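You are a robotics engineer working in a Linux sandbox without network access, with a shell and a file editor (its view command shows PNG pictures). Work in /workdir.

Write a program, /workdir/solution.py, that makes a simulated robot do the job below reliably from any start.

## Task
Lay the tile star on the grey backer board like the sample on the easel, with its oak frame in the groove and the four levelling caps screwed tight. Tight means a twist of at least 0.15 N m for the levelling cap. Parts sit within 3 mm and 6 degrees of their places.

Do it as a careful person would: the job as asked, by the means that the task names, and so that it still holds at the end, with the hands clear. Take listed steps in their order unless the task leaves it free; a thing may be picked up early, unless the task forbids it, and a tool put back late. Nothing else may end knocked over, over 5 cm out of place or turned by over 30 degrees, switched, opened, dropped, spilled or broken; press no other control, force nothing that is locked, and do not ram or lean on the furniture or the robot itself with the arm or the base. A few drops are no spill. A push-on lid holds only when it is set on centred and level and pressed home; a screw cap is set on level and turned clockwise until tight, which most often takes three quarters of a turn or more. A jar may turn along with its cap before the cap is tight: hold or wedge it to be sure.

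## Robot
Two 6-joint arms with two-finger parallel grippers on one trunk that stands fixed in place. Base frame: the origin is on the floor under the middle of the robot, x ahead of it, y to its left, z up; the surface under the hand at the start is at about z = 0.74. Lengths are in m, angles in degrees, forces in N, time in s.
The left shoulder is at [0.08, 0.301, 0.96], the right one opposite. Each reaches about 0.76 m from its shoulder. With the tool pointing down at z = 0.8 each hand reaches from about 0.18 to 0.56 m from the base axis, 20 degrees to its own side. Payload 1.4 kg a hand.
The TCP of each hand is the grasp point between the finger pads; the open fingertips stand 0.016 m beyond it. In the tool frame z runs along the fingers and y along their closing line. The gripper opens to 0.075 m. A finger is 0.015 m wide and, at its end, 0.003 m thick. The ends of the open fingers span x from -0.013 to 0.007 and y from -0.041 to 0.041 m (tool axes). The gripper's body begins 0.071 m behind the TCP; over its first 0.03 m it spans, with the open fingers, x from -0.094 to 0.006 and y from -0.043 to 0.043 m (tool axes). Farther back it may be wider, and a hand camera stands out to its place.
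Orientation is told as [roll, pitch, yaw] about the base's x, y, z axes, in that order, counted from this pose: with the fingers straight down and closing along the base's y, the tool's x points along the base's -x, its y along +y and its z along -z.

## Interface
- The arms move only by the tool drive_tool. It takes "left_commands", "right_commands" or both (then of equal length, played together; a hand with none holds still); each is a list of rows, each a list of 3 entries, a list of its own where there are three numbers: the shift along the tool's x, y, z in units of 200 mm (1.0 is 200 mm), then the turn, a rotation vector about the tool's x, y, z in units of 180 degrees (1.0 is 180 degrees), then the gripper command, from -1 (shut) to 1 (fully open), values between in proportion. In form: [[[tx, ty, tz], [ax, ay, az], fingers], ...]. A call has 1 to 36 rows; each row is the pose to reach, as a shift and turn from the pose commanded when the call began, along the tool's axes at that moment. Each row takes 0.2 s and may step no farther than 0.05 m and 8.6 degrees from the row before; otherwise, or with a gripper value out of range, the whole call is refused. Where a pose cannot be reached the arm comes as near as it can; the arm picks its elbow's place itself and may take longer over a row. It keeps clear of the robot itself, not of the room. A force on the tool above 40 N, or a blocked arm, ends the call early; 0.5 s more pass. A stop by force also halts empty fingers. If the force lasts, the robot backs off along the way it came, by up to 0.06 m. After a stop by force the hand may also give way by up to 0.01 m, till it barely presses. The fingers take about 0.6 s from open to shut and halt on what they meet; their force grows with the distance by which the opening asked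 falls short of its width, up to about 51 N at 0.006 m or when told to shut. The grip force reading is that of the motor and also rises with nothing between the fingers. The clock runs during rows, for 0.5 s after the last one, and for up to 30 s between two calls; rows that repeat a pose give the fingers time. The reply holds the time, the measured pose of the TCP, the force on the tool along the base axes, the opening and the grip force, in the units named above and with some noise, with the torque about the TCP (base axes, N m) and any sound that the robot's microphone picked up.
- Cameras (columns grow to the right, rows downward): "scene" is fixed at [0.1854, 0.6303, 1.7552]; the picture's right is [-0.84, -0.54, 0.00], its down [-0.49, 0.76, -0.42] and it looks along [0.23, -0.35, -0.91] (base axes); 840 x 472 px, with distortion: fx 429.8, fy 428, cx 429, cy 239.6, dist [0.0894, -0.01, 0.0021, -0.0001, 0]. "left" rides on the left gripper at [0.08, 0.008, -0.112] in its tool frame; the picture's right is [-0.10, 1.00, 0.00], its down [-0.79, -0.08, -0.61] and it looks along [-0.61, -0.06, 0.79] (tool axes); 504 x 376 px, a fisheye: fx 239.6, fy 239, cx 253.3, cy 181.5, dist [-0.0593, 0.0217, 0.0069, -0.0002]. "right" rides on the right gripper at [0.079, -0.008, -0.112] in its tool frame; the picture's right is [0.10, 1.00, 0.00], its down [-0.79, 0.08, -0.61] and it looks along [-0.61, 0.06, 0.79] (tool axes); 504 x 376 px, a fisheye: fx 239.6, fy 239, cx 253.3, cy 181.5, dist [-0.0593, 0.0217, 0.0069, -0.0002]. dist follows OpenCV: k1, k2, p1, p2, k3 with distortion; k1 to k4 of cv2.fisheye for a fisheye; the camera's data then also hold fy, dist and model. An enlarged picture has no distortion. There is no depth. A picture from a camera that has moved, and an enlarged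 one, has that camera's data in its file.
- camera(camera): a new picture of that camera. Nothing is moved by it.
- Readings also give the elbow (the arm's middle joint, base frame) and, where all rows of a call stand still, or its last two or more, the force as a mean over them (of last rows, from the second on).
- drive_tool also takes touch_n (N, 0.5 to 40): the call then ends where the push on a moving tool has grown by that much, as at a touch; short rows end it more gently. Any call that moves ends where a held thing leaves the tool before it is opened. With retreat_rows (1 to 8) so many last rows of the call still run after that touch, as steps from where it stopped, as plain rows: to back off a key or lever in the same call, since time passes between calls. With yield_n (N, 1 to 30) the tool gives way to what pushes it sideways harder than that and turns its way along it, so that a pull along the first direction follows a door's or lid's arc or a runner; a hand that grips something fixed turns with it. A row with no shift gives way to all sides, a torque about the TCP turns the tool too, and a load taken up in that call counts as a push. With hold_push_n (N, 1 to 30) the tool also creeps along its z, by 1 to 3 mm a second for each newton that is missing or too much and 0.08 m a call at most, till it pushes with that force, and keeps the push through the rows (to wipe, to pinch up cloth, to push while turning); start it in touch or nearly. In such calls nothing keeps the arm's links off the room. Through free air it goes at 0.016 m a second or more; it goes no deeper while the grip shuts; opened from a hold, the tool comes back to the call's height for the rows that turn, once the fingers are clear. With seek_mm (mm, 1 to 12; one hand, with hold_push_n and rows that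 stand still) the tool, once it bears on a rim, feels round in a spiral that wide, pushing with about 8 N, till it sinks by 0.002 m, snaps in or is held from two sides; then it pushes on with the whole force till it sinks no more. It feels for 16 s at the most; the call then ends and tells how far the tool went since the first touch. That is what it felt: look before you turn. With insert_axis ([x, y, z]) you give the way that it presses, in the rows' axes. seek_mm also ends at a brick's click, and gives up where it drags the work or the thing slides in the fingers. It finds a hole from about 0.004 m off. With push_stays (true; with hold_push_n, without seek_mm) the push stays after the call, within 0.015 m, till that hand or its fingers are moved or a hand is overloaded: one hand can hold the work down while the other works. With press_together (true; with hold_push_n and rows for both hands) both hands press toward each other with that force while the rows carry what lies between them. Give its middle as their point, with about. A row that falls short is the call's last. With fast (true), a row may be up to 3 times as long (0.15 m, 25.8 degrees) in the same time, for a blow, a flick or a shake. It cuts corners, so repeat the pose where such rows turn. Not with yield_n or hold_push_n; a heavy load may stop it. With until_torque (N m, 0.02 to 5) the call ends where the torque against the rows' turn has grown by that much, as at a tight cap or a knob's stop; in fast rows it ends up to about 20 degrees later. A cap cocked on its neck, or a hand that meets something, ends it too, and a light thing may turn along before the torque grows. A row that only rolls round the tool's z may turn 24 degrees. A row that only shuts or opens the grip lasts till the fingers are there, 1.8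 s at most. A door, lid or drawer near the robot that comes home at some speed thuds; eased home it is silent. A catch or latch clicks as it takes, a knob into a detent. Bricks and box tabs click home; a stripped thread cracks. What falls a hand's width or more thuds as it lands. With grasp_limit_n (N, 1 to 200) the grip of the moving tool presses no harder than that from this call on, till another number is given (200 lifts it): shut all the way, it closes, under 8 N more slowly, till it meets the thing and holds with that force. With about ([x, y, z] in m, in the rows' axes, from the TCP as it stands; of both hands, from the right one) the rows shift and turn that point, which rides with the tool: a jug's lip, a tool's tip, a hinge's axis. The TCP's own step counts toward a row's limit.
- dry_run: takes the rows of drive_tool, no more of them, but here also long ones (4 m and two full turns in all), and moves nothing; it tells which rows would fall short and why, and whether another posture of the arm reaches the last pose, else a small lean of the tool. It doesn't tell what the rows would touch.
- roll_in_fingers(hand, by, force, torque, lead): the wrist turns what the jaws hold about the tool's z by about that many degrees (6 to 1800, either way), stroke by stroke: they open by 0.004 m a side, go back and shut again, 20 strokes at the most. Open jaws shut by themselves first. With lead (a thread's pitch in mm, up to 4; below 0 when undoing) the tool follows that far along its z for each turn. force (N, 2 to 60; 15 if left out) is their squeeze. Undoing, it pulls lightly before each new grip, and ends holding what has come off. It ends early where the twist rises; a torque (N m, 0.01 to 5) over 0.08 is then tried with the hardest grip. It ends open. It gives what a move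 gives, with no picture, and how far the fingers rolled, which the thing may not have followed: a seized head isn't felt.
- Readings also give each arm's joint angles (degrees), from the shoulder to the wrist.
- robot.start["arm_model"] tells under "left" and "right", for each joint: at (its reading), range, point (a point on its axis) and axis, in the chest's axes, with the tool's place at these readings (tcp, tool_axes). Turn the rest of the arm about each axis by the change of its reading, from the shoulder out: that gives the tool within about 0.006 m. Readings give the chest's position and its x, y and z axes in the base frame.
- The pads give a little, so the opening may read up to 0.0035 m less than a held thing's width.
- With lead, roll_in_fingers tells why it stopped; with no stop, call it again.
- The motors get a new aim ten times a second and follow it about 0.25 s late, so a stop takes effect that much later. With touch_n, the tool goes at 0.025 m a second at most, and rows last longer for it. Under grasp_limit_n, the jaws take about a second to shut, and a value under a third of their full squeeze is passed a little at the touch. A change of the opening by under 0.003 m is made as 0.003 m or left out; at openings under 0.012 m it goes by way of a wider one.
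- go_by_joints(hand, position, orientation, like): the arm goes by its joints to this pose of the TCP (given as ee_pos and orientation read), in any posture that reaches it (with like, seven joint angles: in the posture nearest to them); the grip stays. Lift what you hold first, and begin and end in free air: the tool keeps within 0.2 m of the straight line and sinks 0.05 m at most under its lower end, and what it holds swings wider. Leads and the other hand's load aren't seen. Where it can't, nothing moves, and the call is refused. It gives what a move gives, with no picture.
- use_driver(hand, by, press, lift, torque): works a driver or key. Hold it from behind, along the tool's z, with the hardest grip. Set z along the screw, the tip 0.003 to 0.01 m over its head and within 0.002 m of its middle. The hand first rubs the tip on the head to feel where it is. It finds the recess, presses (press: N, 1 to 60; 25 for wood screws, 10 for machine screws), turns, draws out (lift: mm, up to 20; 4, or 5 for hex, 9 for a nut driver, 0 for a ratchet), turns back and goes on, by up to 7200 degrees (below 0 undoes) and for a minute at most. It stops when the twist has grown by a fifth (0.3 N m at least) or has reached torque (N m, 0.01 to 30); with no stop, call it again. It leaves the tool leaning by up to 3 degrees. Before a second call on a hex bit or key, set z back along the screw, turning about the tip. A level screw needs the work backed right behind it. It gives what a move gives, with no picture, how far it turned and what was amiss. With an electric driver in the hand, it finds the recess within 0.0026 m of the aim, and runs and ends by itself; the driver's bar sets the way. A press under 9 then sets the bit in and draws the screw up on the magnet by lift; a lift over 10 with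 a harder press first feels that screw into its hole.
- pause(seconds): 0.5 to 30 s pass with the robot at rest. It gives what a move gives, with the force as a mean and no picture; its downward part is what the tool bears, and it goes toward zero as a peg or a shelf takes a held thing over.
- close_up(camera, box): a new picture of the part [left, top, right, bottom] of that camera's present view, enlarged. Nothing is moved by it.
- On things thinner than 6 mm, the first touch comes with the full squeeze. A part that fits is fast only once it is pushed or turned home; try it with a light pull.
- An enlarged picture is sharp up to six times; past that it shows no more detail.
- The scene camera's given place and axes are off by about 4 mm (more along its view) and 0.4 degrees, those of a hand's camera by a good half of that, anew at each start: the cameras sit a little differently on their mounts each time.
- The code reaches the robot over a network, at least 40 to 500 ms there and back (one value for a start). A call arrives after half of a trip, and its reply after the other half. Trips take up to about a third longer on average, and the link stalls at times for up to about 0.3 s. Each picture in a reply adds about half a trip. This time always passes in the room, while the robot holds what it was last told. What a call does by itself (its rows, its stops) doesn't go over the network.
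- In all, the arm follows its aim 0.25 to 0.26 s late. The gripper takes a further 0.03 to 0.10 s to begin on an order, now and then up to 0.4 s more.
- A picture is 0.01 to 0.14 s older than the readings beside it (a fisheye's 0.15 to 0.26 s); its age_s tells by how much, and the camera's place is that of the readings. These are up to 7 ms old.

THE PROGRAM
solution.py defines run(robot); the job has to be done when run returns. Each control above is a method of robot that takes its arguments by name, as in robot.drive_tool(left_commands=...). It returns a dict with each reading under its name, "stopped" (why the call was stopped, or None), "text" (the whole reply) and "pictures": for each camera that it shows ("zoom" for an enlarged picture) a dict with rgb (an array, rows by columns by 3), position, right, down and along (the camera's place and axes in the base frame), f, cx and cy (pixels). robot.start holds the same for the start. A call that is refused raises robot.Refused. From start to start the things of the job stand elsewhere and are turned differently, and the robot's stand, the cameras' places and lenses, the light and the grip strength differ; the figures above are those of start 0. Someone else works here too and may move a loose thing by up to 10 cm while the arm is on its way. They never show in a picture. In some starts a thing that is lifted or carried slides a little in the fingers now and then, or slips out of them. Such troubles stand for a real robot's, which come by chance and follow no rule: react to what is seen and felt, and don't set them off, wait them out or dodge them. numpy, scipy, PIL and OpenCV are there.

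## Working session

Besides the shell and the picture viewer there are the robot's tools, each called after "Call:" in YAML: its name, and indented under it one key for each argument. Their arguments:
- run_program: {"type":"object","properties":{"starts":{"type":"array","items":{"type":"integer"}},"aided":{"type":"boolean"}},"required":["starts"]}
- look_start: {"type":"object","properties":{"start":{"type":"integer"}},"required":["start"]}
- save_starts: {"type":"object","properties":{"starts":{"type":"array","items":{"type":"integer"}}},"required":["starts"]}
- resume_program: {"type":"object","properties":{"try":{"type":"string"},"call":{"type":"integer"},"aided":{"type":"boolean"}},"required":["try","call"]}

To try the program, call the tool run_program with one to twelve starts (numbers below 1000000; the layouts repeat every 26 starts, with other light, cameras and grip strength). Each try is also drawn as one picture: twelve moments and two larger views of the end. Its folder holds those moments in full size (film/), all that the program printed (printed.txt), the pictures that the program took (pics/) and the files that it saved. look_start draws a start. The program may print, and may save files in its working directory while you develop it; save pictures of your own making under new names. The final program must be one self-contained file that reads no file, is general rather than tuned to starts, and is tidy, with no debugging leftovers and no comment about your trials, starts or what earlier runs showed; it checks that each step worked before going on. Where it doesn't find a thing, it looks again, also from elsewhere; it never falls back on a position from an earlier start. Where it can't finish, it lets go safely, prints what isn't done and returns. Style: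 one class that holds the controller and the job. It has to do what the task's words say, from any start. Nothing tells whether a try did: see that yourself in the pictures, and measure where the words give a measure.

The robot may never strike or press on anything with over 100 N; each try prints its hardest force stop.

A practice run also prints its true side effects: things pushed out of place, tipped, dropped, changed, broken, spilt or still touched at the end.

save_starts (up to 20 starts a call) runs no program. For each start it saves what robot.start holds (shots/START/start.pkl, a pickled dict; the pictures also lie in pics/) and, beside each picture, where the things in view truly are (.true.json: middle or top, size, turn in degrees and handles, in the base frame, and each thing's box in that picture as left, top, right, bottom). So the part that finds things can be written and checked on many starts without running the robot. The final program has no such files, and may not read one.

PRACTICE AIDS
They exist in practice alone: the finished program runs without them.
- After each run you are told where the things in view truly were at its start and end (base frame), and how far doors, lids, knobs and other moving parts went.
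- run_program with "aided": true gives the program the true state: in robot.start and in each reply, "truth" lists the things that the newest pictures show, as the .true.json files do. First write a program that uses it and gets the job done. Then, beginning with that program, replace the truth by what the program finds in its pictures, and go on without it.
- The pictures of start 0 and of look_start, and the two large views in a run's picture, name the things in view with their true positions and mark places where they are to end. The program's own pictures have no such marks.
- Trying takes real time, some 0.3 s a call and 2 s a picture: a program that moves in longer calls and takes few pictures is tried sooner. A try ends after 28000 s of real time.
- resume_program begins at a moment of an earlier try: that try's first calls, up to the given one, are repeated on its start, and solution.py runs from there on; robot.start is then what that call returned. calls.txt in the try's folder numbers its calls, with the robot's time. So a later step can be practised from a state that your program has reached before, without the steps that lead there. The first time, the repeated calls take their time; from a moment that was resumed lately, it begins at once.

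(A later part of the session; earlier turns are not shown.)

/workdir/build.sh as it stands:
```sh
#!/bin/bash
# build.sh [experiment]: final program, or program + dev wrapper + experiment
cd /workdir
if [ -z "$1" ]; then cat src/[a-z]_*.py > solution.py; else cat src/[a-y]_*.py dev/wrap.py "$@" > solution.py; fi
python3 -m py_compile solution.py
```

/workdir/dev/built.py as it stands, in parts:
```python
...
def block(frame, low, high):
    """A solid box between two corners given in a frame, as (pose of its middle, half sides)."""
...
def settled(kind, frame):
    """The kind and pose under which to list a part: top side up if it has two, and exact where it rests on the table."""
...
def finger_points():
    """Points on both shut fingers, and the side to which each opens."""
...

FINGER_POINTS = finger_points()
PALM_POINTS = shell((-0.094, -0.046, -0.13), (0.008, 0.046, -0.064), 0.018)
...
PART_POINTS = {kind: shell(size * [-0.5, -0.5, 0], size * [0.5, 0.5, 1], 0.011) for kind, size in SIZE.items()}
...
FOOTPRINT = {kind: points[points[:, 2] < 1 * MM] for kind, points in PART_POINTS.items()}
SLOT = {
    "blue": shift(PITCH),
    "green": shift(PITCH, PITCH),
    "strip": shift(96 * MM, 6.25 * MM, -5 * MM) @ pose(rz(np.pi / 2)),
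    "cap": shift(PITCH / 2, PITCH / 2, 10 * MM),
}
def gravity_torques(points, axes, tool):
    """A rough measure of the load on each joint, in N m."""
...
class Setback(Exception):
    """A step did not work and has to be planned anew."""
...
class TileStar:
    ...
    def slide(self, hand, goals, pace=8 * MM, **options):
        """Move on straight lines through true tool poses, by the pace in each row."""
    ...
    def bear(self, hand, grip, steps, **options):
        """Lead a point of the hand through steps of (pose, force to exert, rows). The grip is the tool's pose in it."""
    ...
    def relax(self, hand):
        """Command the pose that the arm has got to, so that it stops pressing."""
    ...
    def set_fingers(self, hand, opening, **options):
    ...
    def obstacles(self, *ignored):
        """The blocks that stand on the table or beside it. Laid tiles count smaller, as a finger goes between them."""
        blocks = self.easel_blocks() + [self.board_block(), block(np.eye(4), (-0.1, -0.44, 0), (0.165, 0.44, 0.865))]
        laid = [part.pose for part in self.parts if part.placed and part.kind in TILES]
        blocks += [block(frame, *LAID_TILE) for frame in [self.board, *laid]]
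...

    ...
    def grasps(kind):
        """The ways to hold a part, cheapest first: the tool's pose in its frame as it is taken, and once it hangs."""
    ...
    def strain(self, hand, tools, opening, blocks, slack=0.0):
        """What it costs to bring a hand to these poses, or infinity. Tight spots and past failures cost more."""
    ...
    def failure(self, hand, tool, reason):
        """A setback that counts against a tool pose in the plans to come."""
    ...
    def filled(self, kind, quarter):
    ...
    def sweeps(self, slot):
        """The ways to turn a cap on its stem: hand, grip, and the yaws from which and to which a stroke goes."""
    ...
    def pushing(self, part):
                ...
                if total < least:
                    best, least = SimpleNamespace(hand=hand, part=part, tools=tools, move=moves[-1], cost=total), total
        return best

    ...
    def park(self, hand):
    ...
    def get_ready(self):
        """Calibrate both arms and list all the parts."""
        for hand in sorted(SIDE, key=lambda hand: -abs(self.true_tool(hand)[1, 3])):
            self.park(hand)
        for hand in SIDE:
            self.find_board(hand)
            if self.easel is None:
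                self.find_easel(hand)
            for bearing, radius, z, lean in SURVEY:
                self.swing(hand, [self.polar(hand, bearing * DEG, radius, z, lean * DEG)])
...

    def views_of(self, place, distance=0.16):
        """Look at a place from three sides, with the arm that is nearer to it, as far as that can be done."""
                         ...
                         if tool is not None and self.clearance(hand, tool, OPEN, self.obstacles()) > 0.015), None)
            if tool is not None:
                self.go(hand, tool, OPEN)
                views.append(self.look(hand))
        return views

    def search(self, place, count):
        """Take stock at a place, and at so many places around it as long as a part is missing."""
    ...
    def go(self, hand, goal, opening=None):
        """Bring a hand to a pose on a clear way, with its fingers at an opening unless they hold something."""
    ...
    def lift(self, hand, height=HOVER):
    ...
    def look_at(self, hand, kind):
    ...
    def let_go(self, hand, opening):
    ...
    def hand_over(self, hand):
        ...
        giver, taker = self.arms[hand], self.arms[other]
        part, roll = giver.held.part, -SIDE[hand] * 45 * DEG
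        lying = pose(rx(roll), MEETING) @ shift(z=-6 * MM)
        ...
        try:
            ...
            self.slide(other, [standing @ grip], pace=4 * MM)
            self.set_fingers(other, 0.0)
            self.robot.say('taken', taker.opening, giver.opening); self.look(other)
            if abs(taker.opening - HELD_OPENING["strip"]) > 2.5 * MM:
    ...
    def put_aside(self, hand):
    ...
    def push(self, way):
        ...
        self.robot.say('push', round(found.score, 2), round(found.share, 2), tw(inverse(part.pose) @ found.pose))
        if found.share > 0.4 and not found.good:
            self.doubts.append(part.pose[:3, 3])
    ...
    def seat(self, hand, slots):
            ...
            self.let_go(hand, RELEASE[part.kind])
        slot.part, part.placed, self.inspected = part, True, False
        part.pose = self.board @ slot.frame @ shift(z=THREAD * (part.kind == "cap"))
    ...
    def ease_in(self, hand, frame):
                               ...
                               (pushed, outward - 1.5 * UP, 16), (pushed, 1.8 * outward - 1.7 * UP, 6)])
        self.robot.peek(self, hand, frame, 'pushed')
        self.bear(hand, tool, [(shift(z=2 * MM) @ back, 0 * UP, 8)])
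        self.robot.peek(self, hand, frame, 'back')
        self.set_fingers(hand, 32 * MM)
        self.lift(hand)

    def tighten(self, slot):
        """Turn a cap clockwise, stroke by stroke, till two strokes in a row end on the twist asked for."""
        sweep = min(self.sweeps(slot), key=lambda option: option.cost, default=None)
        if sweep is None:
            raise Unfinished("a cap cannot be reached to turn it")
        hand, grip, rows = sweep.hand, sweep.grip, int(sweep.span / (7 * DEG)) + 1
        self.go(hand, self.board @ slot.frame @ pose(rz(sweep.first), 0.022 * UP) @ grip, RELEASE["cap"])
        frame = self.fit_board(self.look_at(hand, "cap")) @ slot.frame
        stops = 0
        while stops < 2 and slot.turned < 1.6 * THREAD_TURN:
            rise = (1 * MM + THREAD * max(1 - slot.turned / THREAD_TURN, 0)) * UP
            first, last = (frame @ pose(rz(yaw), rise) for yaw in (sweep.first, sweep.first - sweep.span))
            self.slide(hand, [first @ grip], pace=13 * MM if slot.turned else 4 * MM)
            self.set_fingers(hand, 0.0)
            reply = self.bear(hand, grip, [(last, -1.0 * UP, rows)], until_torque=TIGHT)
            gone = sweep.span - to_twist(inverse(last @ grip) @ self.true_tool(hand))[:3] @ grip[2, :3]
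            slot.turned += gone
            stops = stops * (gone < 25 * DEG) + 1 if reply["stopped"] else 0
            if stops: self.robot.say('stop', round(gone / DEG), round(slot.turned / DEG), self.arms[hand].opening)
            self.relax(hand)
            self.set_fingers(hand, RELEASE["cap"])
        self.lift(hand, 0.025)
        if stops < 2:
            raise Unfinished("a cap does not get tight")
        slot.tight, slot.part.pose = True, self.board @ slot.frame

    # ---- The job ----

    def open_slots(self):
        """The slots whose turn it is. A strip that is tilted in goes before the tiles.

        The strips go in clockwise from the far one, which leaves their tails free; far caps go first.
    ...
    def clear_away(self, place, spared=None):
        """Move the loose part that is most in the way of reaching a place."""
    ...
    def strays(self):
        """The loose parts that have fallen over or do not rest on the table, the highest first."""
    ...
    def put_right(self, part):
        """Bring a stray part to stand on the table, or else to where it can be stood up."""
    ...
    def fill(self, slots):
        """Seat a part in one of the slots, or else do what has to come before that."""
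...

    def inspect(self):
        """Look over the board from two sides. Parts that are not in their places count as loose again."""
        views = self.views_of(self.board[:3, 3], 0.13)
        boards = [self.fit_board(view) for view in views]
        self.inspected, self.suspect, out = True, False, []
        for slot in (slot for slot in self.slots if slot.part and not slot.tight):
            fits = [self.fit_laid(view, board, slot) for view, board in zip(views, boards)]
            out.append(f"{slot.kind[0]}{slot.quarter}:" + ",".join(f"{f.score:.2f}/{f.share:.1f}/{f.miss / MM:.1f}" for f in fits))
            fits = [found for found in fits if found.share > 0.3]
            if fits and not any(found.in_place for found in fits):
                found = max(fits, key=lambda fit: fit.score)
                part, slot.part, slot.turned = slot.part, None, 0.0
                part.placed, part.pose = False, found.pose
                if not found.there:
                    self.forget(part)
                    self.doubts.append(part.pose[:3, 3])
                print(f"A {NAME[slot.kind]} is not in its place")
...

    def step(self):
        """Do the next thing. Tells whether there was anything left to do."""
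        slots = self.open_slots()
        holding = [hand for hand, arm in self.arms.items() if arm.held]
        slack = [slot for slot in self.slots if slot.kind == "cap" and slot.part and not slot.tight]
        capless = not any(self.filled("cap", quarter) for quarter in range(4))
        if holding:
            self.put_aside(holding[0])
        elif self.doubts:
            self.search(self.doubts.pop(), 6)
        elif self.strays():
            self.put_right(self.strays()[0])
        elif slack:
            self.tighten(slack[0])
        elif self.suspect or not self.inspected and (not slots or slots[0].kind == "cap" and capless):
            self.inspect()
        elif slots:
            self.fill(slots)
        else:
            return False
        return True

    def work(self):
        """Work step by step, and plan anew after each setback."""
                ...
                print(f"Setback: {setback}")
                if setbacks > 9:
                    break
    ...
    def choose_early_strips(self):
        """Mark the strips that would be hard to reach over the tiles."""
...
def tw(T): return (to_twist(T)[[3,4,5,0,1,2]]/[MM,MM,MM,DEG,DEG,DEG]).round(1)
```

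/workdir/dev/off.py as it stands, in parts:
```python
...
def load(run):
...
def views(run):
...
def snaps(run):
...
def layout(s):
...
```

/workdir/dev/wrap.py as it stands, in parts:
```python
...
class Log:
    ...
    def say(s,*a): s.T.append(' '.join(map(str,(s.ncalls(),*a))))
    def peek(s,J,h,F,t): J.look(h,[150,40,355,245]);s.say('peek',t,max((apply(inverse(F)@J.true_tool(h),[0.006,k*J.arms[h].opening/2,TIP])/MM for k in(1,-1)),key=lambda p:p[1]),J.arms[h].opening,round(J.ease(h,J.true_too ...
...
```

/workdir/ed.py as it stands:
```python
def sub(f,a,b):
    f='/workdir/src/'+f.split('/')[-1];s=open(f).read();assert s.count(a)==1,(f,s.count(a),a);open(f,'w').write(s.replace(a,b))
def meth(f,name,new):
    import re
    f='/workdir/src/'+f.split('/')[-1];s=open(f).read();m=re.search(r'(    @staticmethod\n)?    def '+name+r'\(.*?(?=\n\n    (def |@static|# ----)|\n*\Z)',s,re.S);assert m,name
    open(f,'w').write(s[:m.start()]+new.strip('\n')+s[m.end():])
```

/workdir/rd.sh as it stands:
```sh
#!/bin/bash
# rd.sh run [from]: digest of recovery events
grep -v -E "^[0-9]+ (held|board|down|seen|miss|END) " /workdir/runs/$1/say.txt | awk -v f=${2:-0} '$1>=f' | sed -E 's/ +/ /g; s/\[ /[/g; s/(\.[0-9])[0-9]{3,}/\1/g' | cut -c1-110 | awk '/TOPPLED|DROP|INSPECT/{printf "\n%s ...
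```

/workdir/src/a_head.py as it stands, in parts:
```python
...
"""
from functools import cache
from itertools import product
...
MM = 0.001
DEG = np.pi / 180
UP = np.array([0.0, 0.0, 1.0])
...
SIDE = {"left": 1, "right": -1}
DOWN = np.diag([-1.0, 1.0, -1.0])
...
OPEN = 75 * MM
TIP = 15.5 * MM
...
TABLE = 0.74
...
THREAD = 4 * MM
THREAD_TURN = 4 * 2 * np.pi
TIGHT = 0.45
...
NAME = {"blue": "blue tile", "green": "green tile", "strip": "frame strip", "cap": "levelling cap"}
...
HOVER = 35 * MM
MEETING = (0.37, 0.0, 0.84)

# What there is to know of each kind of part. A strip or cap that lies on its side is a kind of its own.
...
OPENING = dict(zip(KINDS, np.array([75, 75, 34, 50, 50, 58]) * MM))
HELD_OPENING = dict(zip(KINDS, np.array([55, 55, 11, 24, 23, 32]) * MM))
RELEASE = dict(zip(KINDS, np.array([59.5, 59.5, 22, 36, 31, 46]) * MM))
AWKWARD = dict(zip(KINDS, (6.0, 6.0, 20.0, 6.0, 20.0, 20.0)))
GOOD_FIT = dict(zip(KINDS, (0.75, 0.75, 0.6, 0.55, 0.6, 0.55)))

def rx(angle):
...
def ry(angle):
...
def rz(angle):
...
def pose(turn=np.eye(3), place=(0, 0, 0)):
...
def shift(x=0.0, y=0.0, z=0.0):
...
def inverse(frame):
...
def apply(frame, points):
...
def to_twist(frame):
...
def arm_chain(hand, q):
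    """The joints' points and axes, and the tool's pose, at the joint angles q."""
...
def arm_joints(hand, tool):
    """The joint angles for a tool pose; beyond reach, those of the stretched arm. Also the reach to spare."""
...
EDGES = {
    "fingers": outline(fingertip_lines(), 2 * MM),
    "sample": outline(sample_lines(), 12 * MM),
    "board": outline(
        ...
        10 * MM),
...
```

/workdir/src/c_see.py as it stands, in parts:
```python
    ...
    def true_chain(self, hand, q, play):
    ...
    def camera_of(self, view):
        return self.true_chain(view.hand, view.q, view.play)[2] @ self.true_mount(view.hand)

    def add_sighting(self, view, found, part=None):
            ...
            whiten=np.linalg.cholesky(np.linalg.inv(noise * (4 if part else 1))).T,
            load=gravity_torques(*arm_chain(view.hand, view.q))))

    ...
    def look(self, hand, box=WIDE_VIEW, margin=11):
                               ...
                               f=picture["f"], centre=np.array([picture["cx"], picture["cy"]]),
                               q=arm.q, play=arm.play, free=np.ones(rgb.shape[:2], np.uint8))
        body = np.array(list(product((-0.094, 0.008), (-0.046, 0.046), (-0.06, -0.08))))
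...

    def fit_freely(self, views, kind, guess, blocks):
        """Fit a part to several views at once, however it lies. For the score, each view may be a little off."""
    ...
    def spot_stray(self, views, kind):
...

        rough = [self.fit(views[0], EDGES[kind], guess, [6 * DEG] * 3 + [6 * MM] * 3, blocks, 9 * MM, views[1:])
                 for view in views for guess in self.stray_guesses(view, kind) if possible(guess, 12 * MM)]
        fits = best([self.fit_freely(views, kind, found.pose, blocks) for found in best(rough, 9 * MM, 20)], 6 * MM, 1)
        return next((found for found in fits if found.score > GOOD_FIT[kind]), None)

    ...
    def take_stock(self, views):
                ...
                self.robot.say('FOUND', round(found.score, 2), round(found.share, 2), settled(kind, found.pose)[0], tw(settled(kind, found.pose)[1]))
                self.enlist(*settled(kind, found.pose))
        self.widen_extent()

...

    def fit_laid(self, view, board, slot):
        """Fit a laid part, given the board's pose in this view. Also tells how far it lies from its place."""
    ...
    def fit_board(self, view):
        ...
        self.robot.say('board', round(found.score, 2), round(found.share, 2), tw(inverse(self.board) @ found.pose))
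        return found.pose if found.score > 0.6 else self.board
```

Call:
run_program:
  starts: [0]

```text
start 0: the program ran to its end; ended at 506 s after 220 calls; force stops 0; side effects: none; picture: runs/044_start0/film.png
truly, at the start (base frame, m): blue and white tile middle [0.385, 0.247, 0.745], turned -25.0 degrees; green and white tile middle [0.394, -0.223, 0.745], turned 17.0 degrees; oak frame strip middle [0.665, 0.238, 0.752], turned -162.0 degrees; blue and white tile middle [0.559, 0.539, 0.745], turned 28.0 degrees; green and white tile middle [0.281, -0.283, 0.745], turned 102.0 degrees; oak frame strip middle [0.637, -0.077, 0.752], turned -100.0 degrees; blue and white tile middle [0.455, 0.399, 0.745], turned -100.0 degrees; green and white tile middle [0.39, -0.137, 0.745], turned 161.0 degrees; oak frame strip middle [0.637, 0.392, 0.752], turned 81.0 degrees; blue and white tile middle [0.383, 0.566, 0.745], turned -119.0 degrees; green and white tile middle [0.528, -0.121, 0.745], turned -86.0 degrees; oak frame strip middle [0.517, -0.307, 0.752], turned 66.0 degrees; levelling cap middle [0.578, 0.429, 0.751], turned 105.0 degrees; levelling cap middle [0.316, -0.216, 0.751], turned 92.0 degrees; levelling cap middle [0.314, 0.311, 0.751], turned 4.0 degrees; levelling cap middle [0.379, -0.408, 0.751], turned 81.0 degrees
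truly, at the end (base frame, m): blue and white tile middle [0.385, 0.247, 0.745], turned -25.0 degrees; green and white tile middle [0.394, -0.223, 0.745], turned 17.0 degrees; oak frame strip middle [0.389, 0.466, 0.752], turned -150.0 degrees; blue and white tile middle [0.559, 0.539, 0.745], turned 28.0 degrees; green and white tile middle [0.281, -0.283, 0.745], turned 102.0 degrees; oak frame strip middle [0.635, -0.068, 0.752], turned -88.0 degrees; blue and white tile middle [0.455, 0.399, 0.745], turned -100.0 degrees; green and white tile middle [0.39, -0.137, 0.745], turned 161.0 degrees; oak frame strip middle [0.266, 0.014, 0.752], turned 90.0 degrees; blue and white tile middle [0.383, 0.566, 0.745], turned -119.0 degrees; green and white tile middle [0.528, -0.121, 0.745], turned -86.0 degrees; oak frame strip middle [0.462, 0.29, 0.752], turned 150.0 degrees; levelling cap middle [0.578, 0.429, 0.751], turned 105.0 degrees; levelling cap middle [0.316, -0.216, 0.751], turned 92.0 degrees; levelling cap middle [0.323, 0.318, 0.755], turned -25.0 degrees; levelling cap middle [0.379, -0.408, 0.751], turned 81.0 degrees
```

```bash
cd /workdir && ./rd.sh 044_start0; cat > t59.py <<'E'
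from dev.off import *
get,idx=snaps('043_start6');k=[i for i,(c,f) in enumerate(idx) if c==60][0];J,v=get(k)
print([(p.kind,tw(p.pose)[[0,1,5]].round().tolist()) for p in J.parts if p.kind=='strip'])
E
python3 t59.py
```

```text
 |58 parts 16
68 TOPPLED strip [0.65 0.39] |74 FOUND 0.81 1.0 fallen strip [663.7 386.9 740. 0. 0. 81.7] |74 DRAG fallen strip [0.66 0.39] [0.68 0.42] left 3 20 4.3 |76 push 0.57 0.48 [-2.3 0.8 -3. 0. 0. -0.8] |76 setback a part is not where it was |82 DRAG fallen strip [0.66 0.39] [0.63 0.4 ] left 3 35 4.4 |84 push 0.66 0.71 [-3.5 0.7 -3.6 0. 0. -0.8] |92 FOUND 0.74 1.0 fallen strip [631.7 397.7 740. 0. 0. 70.2] |98 setback there is no clear way |110 setback a part slipped out of the fingers |117 FOUND 0.67 1.0 strip [668.2 233.6 736. 0.7 -0.6 18.6] |117 MOVE strip left False [0.67 0.23] [0.4 0.47] 30 2.1 |129 setback a part is not where it was |135 FOUND 0.63 1.0 strip [397.8 467. 740. 0. 0. 29.9] |146 taken 0.0 0.023
165 TOPPLED strip [0.64 -0.08] |171 FOUND 0.9 1.0 strip [640.8 -68.2 740. 0. 0. 90.8] |178 setback a part slipped out of the fingers |185 FOUND 0.87 0.96 fallen strip [593.4 -336. 740. 0. 0. 68.5] |196 taken 0.0 0.023
215 TOPPLED cap [0.32 0.31] |218 STOP None ["left hand out of reach, approached as far as the arm can: row 6 (row 6: the arm would meet the |220 STOP None ["left hand out of reach, approached as far as the arm can: row 1 (row 1: the arm would meet the |220 setback the hand did not get there
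[('strip', [593.0, 254.0, 83.0]), ('strip', [756.0, 263.0, 105.0]), ('strip', [594.0, -230.0, 96.0]), ('strip', [716.0, -118.0, 86.0]), ('strip', [742.0, -39.0, 89.0])]
```

```bash
cd /workdir && awk '$1>=92 && $1<=116 || $1>=171 && $1<=179 || $1>=215' runs/044_start0/say.txt | cut -c1-260; python3 - <<'E'
import pickle
L=[l for l in pickle.load(open('/workdir/runs/044_start0/log.pkl','rb')) if l[0] not in('note','start')]
for c in(109,110,177,178,218): print(c,L[c-1][0],L[c-1][2].get('stopped'),L[c-1][2]['text'][:330].replace('\n',' | '))
print([l for l in L[217][2]['text'].split('\n') if 'joint' in l])
E
W=300 C=4 python3 sv.py 044_start0 94 147 197 173
```

```text
92 FOUND 0.74 1.0 fallen strip [631.7 397.7 740.    0.    0.   70.2]
94 seen 0.63 1.0 [ 2.4 -1.3 -1.5  0.   0.  -0.4]
96 down [-1.4  0.8 -0.2]
98 setback there is no clear way
103 seen 0.69 1.0 [ 1.1  0.3 -2.7  0.   0.   0.2]
105 seen 0.76 1.0 [ 1.  -1.1 -1.2  0.   0.  -0.3]
107 down [-0.5 -0.  -0.7]
110 setback a part slipped out of the fingers
171 FOUND 0.9 1.0 strip [640.8 -68.2 740.    0.    0.   90.8]
173 seen 0.88 1.0 [ 0.9 -0.2 -0.7  0.   0.  -0.3]
175 down [-0.2 -0.1  0.4]
178 setback a part slipped out of the fingers
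215 TOPPLED cap [0.32 0.31]
218 STOP None ["left hand out of reach, approached as far as the arm can: row 6 (row 6: the arm would meet the robot's body; short by 0.009 m and 5.0 degrees)"]
220 STOP None ["left hand out of reach, approached as far as the arm can: row 1 (row 1: the arm would meet the robot's body; short by 0.003 m and 2.0 degrees)"]
220 setback the hand did not get there
109 drive_tool None time: 235.4 | left_ee_pos: [0.6383, 0.2329, 0.7992] | left_orientation: [-0.3, -34.2, 18.7] | left_contact_force: [0.2, 0.0, -0.5] | left_moment: [-0.03, 0.0, -0.01] | left_opening: 0.011 | left_grasp_force: 50.4 | left_joint angles: [9.2, 60.3, 0.0, 58.7, 30.0, 105.0, 23.6] | left_elbow: [0.3059, 0.26, 1.091] | right_ee_pos: [0.3047, -0.4831, 0.
110 drive_tool stopped in row 5 (left hand): the held thing left the tool; the commanded pose is now the measured one time: 237.7 | left_ee_pos: [0.6478, 0.2317, 0.8055] | left_orientation: [-10.8, -34.1, 26.3] | left_contact_force: [-0.3, 0.4, 0.0] | left_moment: [-0.01, -0.02, -0.03] | left_opening: 0.0 | left_grasp_force: 39.3 | left_joint angles: [7.0, 58.4, 0.0, 62.1, 24.8, 98.4, 27.3] | left_elbow: [0.3029, 0.2701, 1.0981] | right_ee_pos: [0.3046, -0.483, 
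177 drive_tool None time: 399.9 | left_ee_pos: [0.3072, 0.4773, 0.9676] | left_orientation: [-0.7, 2.6, 36.6] | left_contact_force: [0.7, -0.7, -0.5] | left_moment: [0.03, -0.04, 0.02] | left_opening: 0.0451 | left_grasp_force: 0.0 | left_joint angles: [-36.1, 19.2, 0.0, 85.5, 77.9, 89.2, 0.5] | left_elbow: [0.1461, 0.363, 1.209] | right_ee_pos: [0.514, -0.3068, 0.8
178 drive_tool stopped in row 6 (right hand): the held thing left the tool; the commanded pose is now the measured one time: 402.1 | left_ee_pos: [0.3075, 0.4772, 0.9675] | left_orientation: [-0.8, 2.5, 36.6] | left_contact_force: [-0.3, -0.1, -0.4] | left_moment: [-0.01, -0.01, 0.0] | left_opening: 0.0451 | left_grasp_force: 0.1 | left_joint angles: [-36.1, 19.2, 0.0, 85.4, 77.9, 89.2, 0.5] | left_elbow: [0.1461, 0.363, 1.209] | right_ee_pos: [0.5235, -0.3069, 0
218 drive_tool None time: 504.1 | left_ee_pos: [0.2581, 0.3143, 0.8898] | left_orientation: [-5.8, -16.4, 11.0] | left_contact_force: [0.1, 1.3, 1.6] | left_moment: [-0.05, 0.0, 0.03] | left_opening: 0.075 | left_grasp_force: 0.0 | left_joint angles: [-9.0, -19.6, 0.0, 141.1, 41.9, 84.8, 1.9] | left_elbow: [-0.008, 0.2891, 1.2091] | left hand out of reach, approache
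['left_joint angles: [-9.0, -19.6, 0.0, 141.1, 41.9, 84.8, 1.9]', 'right_joint angles: [-37.1, 16.4, 0.0, 87.7, 74.8, 89.8, 0.4]', "left joints allow a turn about the tool's z of: [130.0, -130.0]"]
```

View /workdir/v/a.png

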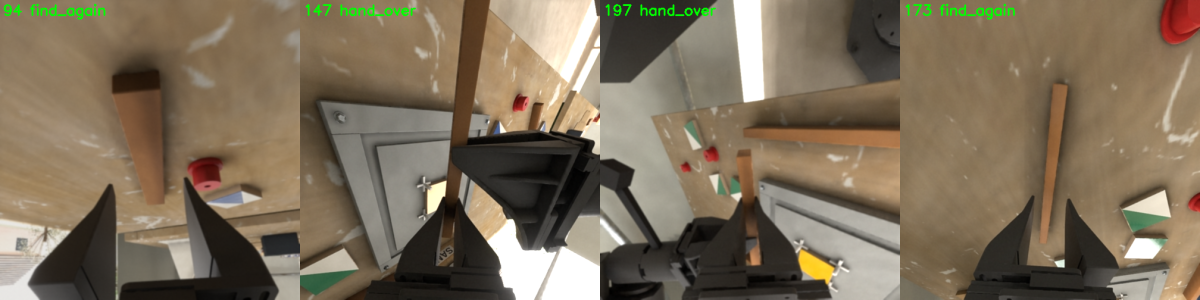

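```bash
cd /workdir && cat > /tmp/p1.py <<'E'
from ed import *
A,B,C,E_,F,G,H=('src/%s.py'%n for n in('a_head','b_shapes','c_see','e_plan','f_start','g_hold','h_job'))
sub(A,'MEETING = (0.37, 0.0, 0.84)\n','')
sub(E_,'''        blocks = self.easel_blocks() + [self.board_block(), block(np.eye(4), (-0.1, -0.44, 0), (0.165, 0.44, 0.865))]
''','''        blocks = self.easel_blocks() + [self.board_block(), *BODY]
''')
sub(B,'''FINGER_POINTS = finger_points()''','''BODY = [block(np.eye(4), (-0.1, -0.44, 0), (0.165, 0.44, 0.865)), block(np.eye(4), (-0.1, -0.37, 0), (0.12, 0.37, 1.02))]
FINGER_POINTS = finger_points()''')
sub(E_,'''    @staticmethod
    def slides(part):''','''    def meeting(self, giver, taker, grip):
        """The tool poses in which a fallen strip passes from hand to hand, and the taker's grip on it. Or None."""
        blocks, roll, options = self.obstacles(), SIDE[giver] * 45 * DEG, []
        along = apply(grip, [0, 0, TIP])[0]
        for x, pitch, turn, apart in product((0.37, 0.42, 0.47), (0, 0.25, 0.5), (0, np.pi), (0.05, -0.05)):
            middle = pose(ry(pitch), (x, 0, 0.84 + 0.1 * pitch))
            taking = pose(DOWN, (along * np.cos(turn) + apart, 0, 14 * MM + TIP))
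            tools = [middle @ pose(rx(-roll) @ rz(turn)) @ shift(z=-6 * MM) @ grip,
                     middle @ pose(rx(roll)) @ shift(z=-12 * MM) @ taking]
            cost = sum(self.strain(hand, [tool, tool @ shift(z=-0.05)], 0.045, blocks)
                       for hand, tool in zip((giver, taker), tools))
            options.append((cost + pitch + 10 * abs(taking[0, 3]), *tools, taking))
        best = min(options, key=lambda option: option[0])
        return best[1:] if best[0] < np.inf else None

    @staticmethod
    def slides(part):''')
s=open(G).read()
i,j=s.index('        part, roll = giver.held.part'),s.index('            self.set_fingers(other, 0.0)')
open(G,'w').write(s[:i]+'''        part, meeting = giver.held.part, self.meeting(hand, other, inverse(giver.held.pose))
        if meeting is None:
            raise Setback("the hands cannot meet")
        giving, taking, grip = meeting
        self.go(hand, giving)
        taking = self.true_tool(hand) @ inverse(giving) @ taking
        giver.parked = True
        try:
            self.go(other, taking @ shift(z=-HOVER), OPENING["strip"])
            self.slide(other, [taking], pace=4 * MM)
'''+s[j:])
sub(G,'''; self.look(other)''','')
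sub(F,'''            if tool is not None:
                self.go(hand, tool, OPEN)
                views.append(self.look(hand))
''','''            if tool is not None:
                with suppress(Setback):
                    self.go(hand, tool, OPEN)
                    views.append(self.look(hand))
''')
sub(A,'from functools import cache','from contextlib import suppress\nfrom functools import cache')
sub(F,'''            self.park(hand)
        self.widen_extent()''','''            self.park(hand)
        for kind in SLOT:
            seen = sorted(self.loose(kind), key=lambda part: -sum(each.quality for each in self.sightings if each.part is part))
            for part in seen[4:]:
                self.forget(part)
        self.widen_extent()''')
sub(C,'''            load=gravity_torques(*arm_chain(view.hand, view.q))))''','''            load=gravity_torques(*arm_chain(view.hand, view.q)), quality=found.score**4 * found.share))''')
sub(E_,'''                best, least = SimpleNamespace(hand=hand, part=part, tools=tools, move=moves[-1], cost=total), total''','''                best, least = SimpleNamespace(hand=hand, part=part, tools=tools, move=moves[-1], cost=total), total''')
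sub(G,'if found.share > 0.4 and not found.good:','if found.share > 0.4 and found.score < GOOD_FIT[part.kind] - 0.15:')
E
PYTHONPATH=. python3 /tmp/p1.py; cat > t60.py <<'E'
from dev.off import *
for s in(0,8,4):
  J=layout(s);J.widen_extent()
  for g in J.grasps('fallen strip')[::5]:
    m=J.meeting('left','right',g.grip);print(s,round(g.way[0]/DEG),round(g.way[1]/MM),m and [(arm_joints(h,t)[0]/DEG).round().tolist() for h,t in zip(SIDE,m)],m and m[0][:3,3].round(2)) if s==0 or not m else 0
E
OMP_NUM_THREADS=1 python3 t60.py
```

```text
0 0 0 [[-26.0, 32.0, 108.0, 16.0, -39.0, 35.0], [29.0, 24.0, 121.0, 9.0, 38.0, -38.0]] [0.37 0.01 0.85]
0 20 0 [[-26.0, 28.0, 118.0, -8.0, -26.0, 45.0], [26.0, 32.0, 108.0, 17.0, 40.0, -34.0]] [0.42 0.01 0.85]
0 0 38 [[-29.0, 26.0, 118.0, 10.0, -38.0, 38.0], [25.0, 34.0, 104.0, 19.0, 40.0, -33.0]] [0.33 0.01 0.85]
0 10 38 [[-31.0, 20.0, 129.0, -5.0, -31.0, 45.0], [25.0, 34.0, 104.0, 19.0, 40.0, -33.0]] [0.33 0.01 0.85]
0 20 38 [[-29.0, 22.0, 127.0, -12.0, -24.0, 47.0], [22.0, 43.0, 88.0, 29.0, 41.0, -30.0]] [0.38 0.01 0.85]
0 28 38 [[-32.0, 19.0, 134.0, -23.0, -16.0, 51.0], [22.0, 43.0, 88.0, 29.0, 41.0, -30.0]] [0.38 0.01 0.85]
0 36 38 [[-35.0, 18.0, 140.0, -33.0, -7.0, 54.0], [22.0, 43.0, 88.0, 29.0, 41.0, -30.0]] [0.37 0.01 0.85]
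0 50 0 [[-33.0, 29.0, 130.0, -43.0, 2.0, 53.0], [23.0, 41.0, 92.0, 26.0, 41.0, -31.0]] [0.46 0.01 0.85]
0 47 -38 [[-32.0, 28.0, 131.0, -40.0, -1.0, 53.0], [23.0, 38.0, 96.0, 24.0, 40.0, -31.0]] [0.45 0.01 0.85]
0 50 -38 [[-34.0, 28.0, 133.0, -44.0, 3.0, 54.0], [23.0, 38.0, 96.0, 24.0, 40.0, -31.0]] [0.45 0.01 0.85]
```

```bash
cd /workdir && cat > /tmp/p1.py <<'E'
from ed import *
A,B,C,E_,F,G,H=('src/%s.py'%n for n in('a_head','b_shapes','c_see','e_plan','f_start','g_hold','h_job'))
sub(C,'''        return self.true_chain(view.hand, view.q, view.play)[2] @ self.true_mount(view.hand)''','''        return view.correction @ self.true_chain(view.hand, view.q, view.play)[2] @ self.true_mount(view.hand)''')
sub(C,'''q=arm.q, play=arm.play, free=np.ones(rgb.shape[:2], np.uint8))''','''q=arm.q, play=arm.play, correction=np.eye(4), free=np.ones(rgb.shape[:2], np.uint8))''')
sub(F,'''                    views.append(self.look(hand))
''','''                    views.append(self.look(hand))
                    views[-1].correction = self.board @ inverse(self.fit_board(views[-1]))
''')
sub(C,'return found.pose if found.score > 0.6 else self.board','return found.pose if found.score > 0.6 and found.share > 0.15 else self.board')
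E
PYTHONPATH=. python3 /tmp/p1.py; cat > t61.py <<'E'
from dev.off import *
for run in sys.argv[1:]:
    get,idx=snaps(run);K=[k for k in range(len(idx)-1) if idx[k][1]==idx[k+1][1]=='view_of' and idx[k+1][0]-idx[k][0]<=3]
    for k in K:
        J,a=get(k);J,b=get(k+1);J.robot.say=lambda *a:None;V=[a,b];out=[]
        for v in V: v.correction=J.board@inverse(J.fit_board(v))
        for s in J.slots:
            if s.part and s.kind=='strip':
                due=J.board@s.frame;blocks=J.obstacles(s.part)
                f=J.refine(a,EDGES['strip'],due,[3*DEG]*3+[4*MM]*3,blocks,(4*MM,3*MM,1.5*MM),[b]);o=inverse(due)@f.pose
                e=(apply(o,[[-.095,0,0],[.095,0,0]])-[[-.095,0,0],[.095,0,0]])/MM
                out.append(f'{f.score:.2f} x{e[0,0]:.1f} y{e[0,1]:.1f},{e[1,1]:.1f} z{e[0,2]:.1f},{e[1,2]:.1f} r{tw(o)[3]:.0f}')
        if out: print(run[4:],a.call,' | '.join(out))
E
export OMP_NUM_THREADS=1; python3 t61.py 041_start7 041_start2 041_start3 > /tmp/o1 & python3 t61.py 041_start4 041_start8 041_start12; wait; cat /tmp/o1
```

```text
start4 80 0.78 x-2.9 y1.5,-1.8 z1.1,-2.0 r2
start4 112 0.78 x-2.5 y1.3,-2.4 z1.1,-2.2 r1
start4 131 0.79 x-2.9 y1.6,-2.1 z1.3,-2.2 r2
start4 187 0.82 x-2.4 y1.6,-2.2 z0.8,-2.5 r3
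start4 266 0.78 x-2.0 y0.7,-2.5 z-0.2,-2.7 r3
start4 283 0.76 x-3.0 y2.4,-2.5 z1.7,-2.6 r2
start4 344 0.88 x1.4 y-0.5,-0.9 z-1.2,-1.1 r2 | 0.91 x-1.5 y0.8,-0.6 z0.2,-0.3 r1 | 0.88 x0.4 y-0.1,-0.9 z-0.4,0.2 r-1 | 0.92 x0.5 y-0.9,-0.7 z-0.1,-0.7 r-2
start4 703 0.92 x1.2 y-0.5,-0.8 z-1.0,-1.1 r2 | 0.92 x-1.4 y0.9,-0.3 z0.2,-0.2 r1 | 0.88 x0.5 y-0.1,-0.8 z-0.4,0.3 r-1 | 0.93 x0.6 y-0.8,-0.6 z0.0,-0.6 r-2
start8 234 0.89 x0.8 y1.0,0.3 z0.5,-0.6 r3 | 0.89 x-0.7 y-0.7,-0.7 z-0.1,-0.3 r-1 | 0.94 x0.4 y-0.1,-0.3 z-0.7,-0.2 r-0 | 0.93 x0.9 y-0.5,-1.0 z-0.5,-0.4 r-0
start8 550 0.92 x0.8 y0.5,0.4 z-0.1,-0.4 r3 | 0.90 x-0.8 y-1.2,-1.2 z-0.2,0.2 r-2 | 0.95 x0.4 y0.6,0.3 z-0.4,-0.3 r1 | 0.93 x0.9 y-1.3,-1.4 z-0.8,-0.8 r-1
start12 242 0.91 x-0.3 y-1.3,0.9 z-2.7,0.8 r2 | 0.91 x-0.0 y-0.0,1.8 z-1.5,1.5 r3 | 0.94 x0.6 y-1.6,-1.9 z-0.5,-0.1 r-4 | 0.94 x0.8 y0.3,0.4 z-0.2,-0.1 r2
start12 560 0.91 x-0.7 y-0.4,0.1 z-1.3,-0.5 r3 | 0.94 x-0.7 y0.4,0.2 z-0.2,-0.4 r2 | 0.94 x0.6 y-0.5,-0.7 z-0.7,-0.2 r-1 | 0.88 x0.8 y0.7,0.8 z-0.1,-0.1 r3
start7 109 0.78 x-4.6 y-1.9,-2.2 z-0.3,-1.1 r-3
start7 126 0.83 x-4.7 y-0.3,-1.2 z-0.1,-1.5 r0
start7 158 0.76 x-4.8 y-2.0,-2.0 z-0.2,-1.1 r-3
start7 270 0.81 x0.8 y-0.6,-1.4 z-0.5,-1.7 r0
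start7 303 0.82 x0.9 y-0.8,-1.7 z-0.4,-1.7 r-0
start7 336 0.82 x0.7 y-0.3,-1.6 z0.0,-1.6 r-0
start7 338 0.84 x1.5 y-1.9,-1.7 z-2.9,-3.3 r1
start7 401 0.86 x-0.5 y-0.9,-0.9 z-0.8,-1.1 r0 | 0.69 x0.0 y-0.4,-0.8 z-1.3,5.5 r-2 | 0.86 x0.6 y-0.7,-0.4 z-0.2,-0.3 r-2
start2 258 0.92 x-0.9 y0.2,0.8 z-0.3,0.3 r3 | 0.93 x-0.7 y1.0,0.6 z-0.3,-0.2 r3 | 0.88 x0.7 y1.0,0.8 z0.3,-0.4 r1 | 0.83 x-0.5 y0.0,0.7 z-0.7,2.9 r0
start2 573 0.91 x-1.2 y1.1,1.7 z0.2,1.0 r4 | 0.87 x-1.4 y4.0,0.3 z3.3,-0.9 r4 | 0.88 x0.7 y-3.1,-3.2 z0.8,-0.1 r-9 | 0.85 x-0.5 y-3.4,-3.2 z0.4,2.6 r-9
start3 229 0.89 x-0.4 y-0.0,1.7 z-2.5,0.8 r3 | 0.95 x0.5 y0.7,0.7 z-0.4,-0.2 r2 | 0.94 x0.7 y0.4,0.3 z-0.0,-0.2 r2
start3 256 0.87 x-1.9 y1.7,-0.9 z1.1,-1.8 r3 | 0.94 x1.1 y0.8,-0.1 z-0.5,-1.0 r3 | 0.95 x0.5 y-0.1,-0.6 z-0.3,-0.3 r-0 | 0.91 x0.7 y0.4,0.2 z-0.0,-0.5 r2
start3 585 0.88 x-2.0 y2.3,-0.8 z1.8,-2.2 r4 | 0.95 x1.3 y0.8,-0.1 z-0.6,-1.4 r3 | 0.94 x0.6 y0.1,-0.2 z-0.5,-0.1 r0 | 0.94 x0.7 y-0.7,-0.8 z0.1,-0.5 r-1
```

```bash
cd /workdir && cat > /tmp/p1.py <<'E'
from ed import *
A,B,C,E_,F,G,H=('src/%s.py'%n for n in('a_head','b_shapes','c_see','e_plan','f_start','g_hold','h_job'))
meth(C,'fit_freely','''    def fit_jointly(self, views, kind, guess, spread, blocks, reach):
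        """Fit a part to several views at once. For the score, each view may be a little off."""
        found = self.refine(views[0], EDGES[kind], guess, spread, blocks, (reach, 3 * MM, 2.5 * MM), views[1:])
        fits = [self.fit(view, EDGES[kind], found.pose, [0.3 * DEG] * 3 + [1 * MM] * 3, blocks, 2 * MM) for view in views]
        found.score = np.average([fit.score for fit in fits], weights=[fit.share + 1e-6 for fit in fits])
        return found
''')
sub(C,'''        rough = [self.fit(views[0], EDGES[kind], guess, [6 * DEG] * 3 + [6 * MM] * 3, blocks, 9 * MM, views[1:])
''','''        spread = [6 * DEG] * 3 + [6 * MM] * 3
        rough = [self.fit(views[0], EDGES[kind], guess, spread, blocks, 9 * MM, views[1:])
''')
sub(C,'''        fits = best([self.fit_freely(views, kind, found.pose, blocks) for found in best(rough, 9 * MM, 20)], 6 * MM, 1)
        return next((found for found in fits if found.score > GOOD_FIT[kind]), None)''','''        fits = [self.fit_jointly(views, kind, found.pose, spread, blocks, 6 * MM) for found in best(rough, 9 * MM, 20)]
        return next((found for found in best(fits, 6 * MM, 1) if found.score > LAID_FIT[kind]), None)''')
sub(A,'''GOOD_FIT = dict''','''LAID_FIT = {"blue": 0.63, "green": 0.63, "strip": 0.58, "cap": 0.55}
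GOOD_FIT = dict''')
meth(C,'fit_laid','''    def lies_in(self, slot, frame):
        """Whether a part at this pose lies in a slot, or so nearly that the frame's strips will square it."""
        off = inverse(self.board @ slot.frame) @ frame
        off = off @ pose(rz(self.turned_like(slot.kind, off, np.eye(4))))
        corners = FOOTPRINT[slot.kind]
        limits = {"strip": (7, 4.5, 3.5), "cap": (4.5, 4.5, 9)}.get(slot.kind, (6.5, 6.5, 3.5))
        self.last = np.abs(apply(off, corners) - corners).max(0) / MM
        return np.all(np.abs(apply(off, corners) - corners) < np.array(limits) * MM)

    def is_laid(self, views, slot):
        """Whether the views show a laid part in its place, as far as they show that place."""
        tilt, rise = (2 * DEG, 3 * MM) if len(views) > 1 else (0.2 * DEG, 0.4 * MM)
        found = self.fit_jointly(views, slot.kind, slot.part.pose, [tilt / 2, tilt, 3 * DEG, 4 * MM, 4 * MM, rise],
                                 self.obstacles(slot.part), 4 * MM)
        self.lies_in(slot, found.pose); self.notes.append(f"{slot.kind[0]}{slot.quarter}:{found.score:.2f}/{found.share:.1f}/" + ",".join(f"{x:.0f}" for x in self.last) + "!" * (not (found.score > LAID_FIT[slot.kind] and self.lies_in(slot, found.pose)) and found.share > (0.3 if len(views) > 1 else 0.5)))
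        return found.share < (0.3 if len(views) > 1 else 0.5) or (
            found.score > LAID_FIT[slot.kind] and self.lies_in(slot, found.pose))

    def lay(self, part, slot):
        """Count a part as laid in a slot."""
        slot.part, slot.turned, part.placed, self.inspected = part, 0.0, True, False
        part.pose = self.board @ slot.frame @ shift(z=THREAD * (part.kind == "cap"))
''')
sub(C,'''                self.enlist(*settled(kind, found.pose))
''','''                part = self.enlist(*settled(kind, found.pose))
                for slot in self.slots:
                    if slot.kind == part.kind and not slot.part and self.lies_in(slot, part.pose):
                        self.lay(part, slot)
''')
s=open(G).read()
i,j=s.index('        slot.part, part.placed, self.inspected = part, True, False'),s.index('    @staticmethod\n    def is_home')
open(G,'w').write(s[:i]+'''        self.lay(part, slot)
        view = self.look_at(hand, part.kind)
        view.correction = self.board @ inverse(self.fit_board(view))
        self.notes = []
        self.suspect = not all([self.is_laid([view], each) for each in self.slots if each.part and not each.tight])
        self.robot.say('END', *[n for n in self.notes if '!' in n or n[:2] == f"{slot.kind[0]}{slot.quarter}"])

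'''+s[j:])
meth(H,'inspect','''    def inspect(self):
        """Look over the board. Parts that are not in their places have to be found anew."""
        views = self.views_of(self.board[:3, 3], 0.13)
        if not views:
            raise Setback("the board cannot be looked at")
        self.inspected, self.suspect = True, False
        self.notes = []
        for slot in [slot for slot in self.slots if slot.part and not slot.tight and not self.is_laid(views, slot)]:
            print(f"A {NAME[slot.kind]} is not in its place")
            self.doubts.append(slot.part.pose[:3, 3])
            self.forget(slot.part)
            slot.part = None
        self.robot.say('INSPECT', len(views), *self.notes)
        if self.missing() and not self.doubts:
            self.take_stock(views)
''')
meth(G,'tighten','''    def tighten(self, slot):
        """Turn a cap clockwise, stroke by stroke, till two strokes in a row end on the twist asked for."""
        sweep = min(self.sweeps(slot), key=lambda option: option.cost, default=None)
        if sweep is None:
            return self.clear_away((self.board @ slot.frame)[:3, 3])
        hand, grip, rows = sweep.hand, sweep.grip, int(sweep.span / (7 * DEG)) + 1
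        self.go(hand, self.board @ slot.frame @ pose(rz(sweep.first), 0.022 * UP) @ grip, RELEASE["cap"])
        frame = self.fit_board(self.look_at(hand, "cap")) @ slot.frame
        stops, limit = 0, slot.turned + 1.5 * THREAD_TURN
        while stops < 2 and slot.turned < limit:
            rise = (1 * MM + THREAD * max(1 - slot.turned / THREAD_TURN, 0)) * UP
            first, last = (frame @ pose(rz(yaw), rise) for yaw in (sweep.first, sweep.first - sweep.span))
            self.slide(hand, [first @ grip], pace=13 * MM if slot.turned else 4 * MM)
            self.set_fingers(hand, 0.0)
            if abs(self.arms[hand].opening - HELD_OPENING["cap"]) > 2.5 * MM:
                break
            reply = self.bear(hand, grip, [(last, -1.0 * UP, rows)], until_torque=TIGHT)
            gone = sweep.span - to_twist(inverse(last @ grip) @ self.true_tool(hand))[:3] @ grip[2, :3]
            slot.turned += gone
            stops = stops * (gone < 25 * DEG) + 1 if reply["stopped"] else 0
            if stops: self.robot.say('stop', round(gone / DEG), round(slot.turned / DEG))
            self.relax(hand)
            self.set_fingers(hand, RELEASE["cap"])
        if stops < 2:
            self.set_fingers(hand, RELEASE["cap"])
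        self.lift(hand, 0.025)
        if stops < 2:
            self.suspect = True
            raise self.failure(hand, first @ grip, "a cap does not get tight")
        slot.tight, slot.part.pose = True, self.board @ slot.frame
''')
meth(H,'step','''    def step(self):
        """Do the next thing. Tells whether there was anything left to do."""
        slots = self.open_slots()
        holding = [hand for hand, arm in self.arms.items() if arm.held]
        slack = [slot for slot in self.slots if slot.kind == "cap" and slot.part and not slot.tight]
        capless = not any(self.filled("cap", quarter) for quarter in range(4))
        if holding:
            self.put_aside(holding[0])
        elif self.doubts:
            self.search(self.doubts.pop(), 6)
        elif self.strays():
            self.put_right(self.strays()[0])
        elif self.suspect or not self.inspected and not slack and (not slots or slots[0].kind == "cap" and capless):
            self.inspect()
        elif slack:
            self.tighten(slack[0])
        elif slots:
            self.fill(slots)
        else:
            return False
        return True
''')
meth(H,'do_job','''    def withdraw(self, hand):
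        """Set down what a hand still holds, and park it."""
        arm = self.arms[hand]
        with suppress(Setback, Unfinished, self.robot.Refused):
            if arm.held:
                self.put_aside(hand)
        with suppress(Setback, self.robot.Refused):
            if arm.held:
                tool = self.true_tool(hand)
                height = apply(tool @ arm.held.pose, PART_POINTS[arm.held.part.kind])[:, 2].min() - TABLE
                self.slide(hand, [shift(z=-height) @ tool], touch_n=4)
                self.let_go(hand, OPENING[arm.held.part.kind])
        with suppress(Setback, self.robot.Refused):
            if not arm.parked:
                self.park(hand)

    def do_job(self):
        try:
            self.get_ready()
            self.choose_early_strips()
            self.work()
        except (Setback, Unfinished, self.robot.Refused) as reason:
            print(f"Cannot go on: {reason}")
        for hand in SIDE:
            self.withdraw(hand)
        undone = [f"a {NAME[slot.kind]} is not {'tight' if slot.part else 'laid'}" for slot in self.slots
                  if not slot.part or slot.kind == "cap" and not slot.tight]
        print("Not done: " + ", ".join(undone) if undone else "The star is laid and framed, and its caps are tight")
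''')
sub(H,'setbacks > 9','setbacks > 12')
sub(G,'''        self.robot.peek(self, hand, frame, 'pushed')
''','')
sub(G,'''        self.robot.peek(self, hand, frame, 'back')
''','')
E
PYTHONPATH=. python3 /tmp/p1.py; cat > rs.sh <<'E'
#!/bin/bash
# rs.sh run [from] [to]: short digest of say.txt (uneventful seats are counted only)
python3 - "$@" <<'P'
import sys,re
a=sys.argv[1:]+[0,9999][len(sys.argv)-2:];out=[]
for l in open(f'/workdir/runs/{a[0]}/say.txt'):
    w=l.split()
    if not w or not w[0].isdigit() or not int(a[1])<=int(w[0])<=int(a[2]): continue
    l=re.sub(r'(\.\d\d)\d{3,}',r'\1',re.sub(r'\[ ','[',' '.join(w)))
    if w[1] in('seen','down','held','board'): continue
    if w[1]=='SEAT': out.append(f'{w[0]}:{w[2][0]}{w[3]}{w[4][0].upper()}')
    elif w[1]=='miss': out.append('.')
    elif w[1]=='stop': out.append('t'+w[3])
    elif w[1]=='END': out+=[x for x in w[2:] if '!' in x]
    elif w[1]=='INSPECT':
        n=[x for x in w[3:]];sc=min(n,key=lambda x:float(x[3:7]),default='');z=max(n,key=lambda x:int(x.rstrip('!').split(',')[-1]),default='')
        out.append(f'<{w[0]} INS{w[2]} '+' '.join(dict.fromkeys([sc,z]+[x for x in n if '!' in x]))+'>')
    else: out.append('<'+l[:130]+'>')
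print(a[0],' '.join(out).replace(' .','.'))
P
E
./build.sh dev/all.py; cat dev/all.py
```

```text
def main(rb):
    TileStar(rb).do_job()
```

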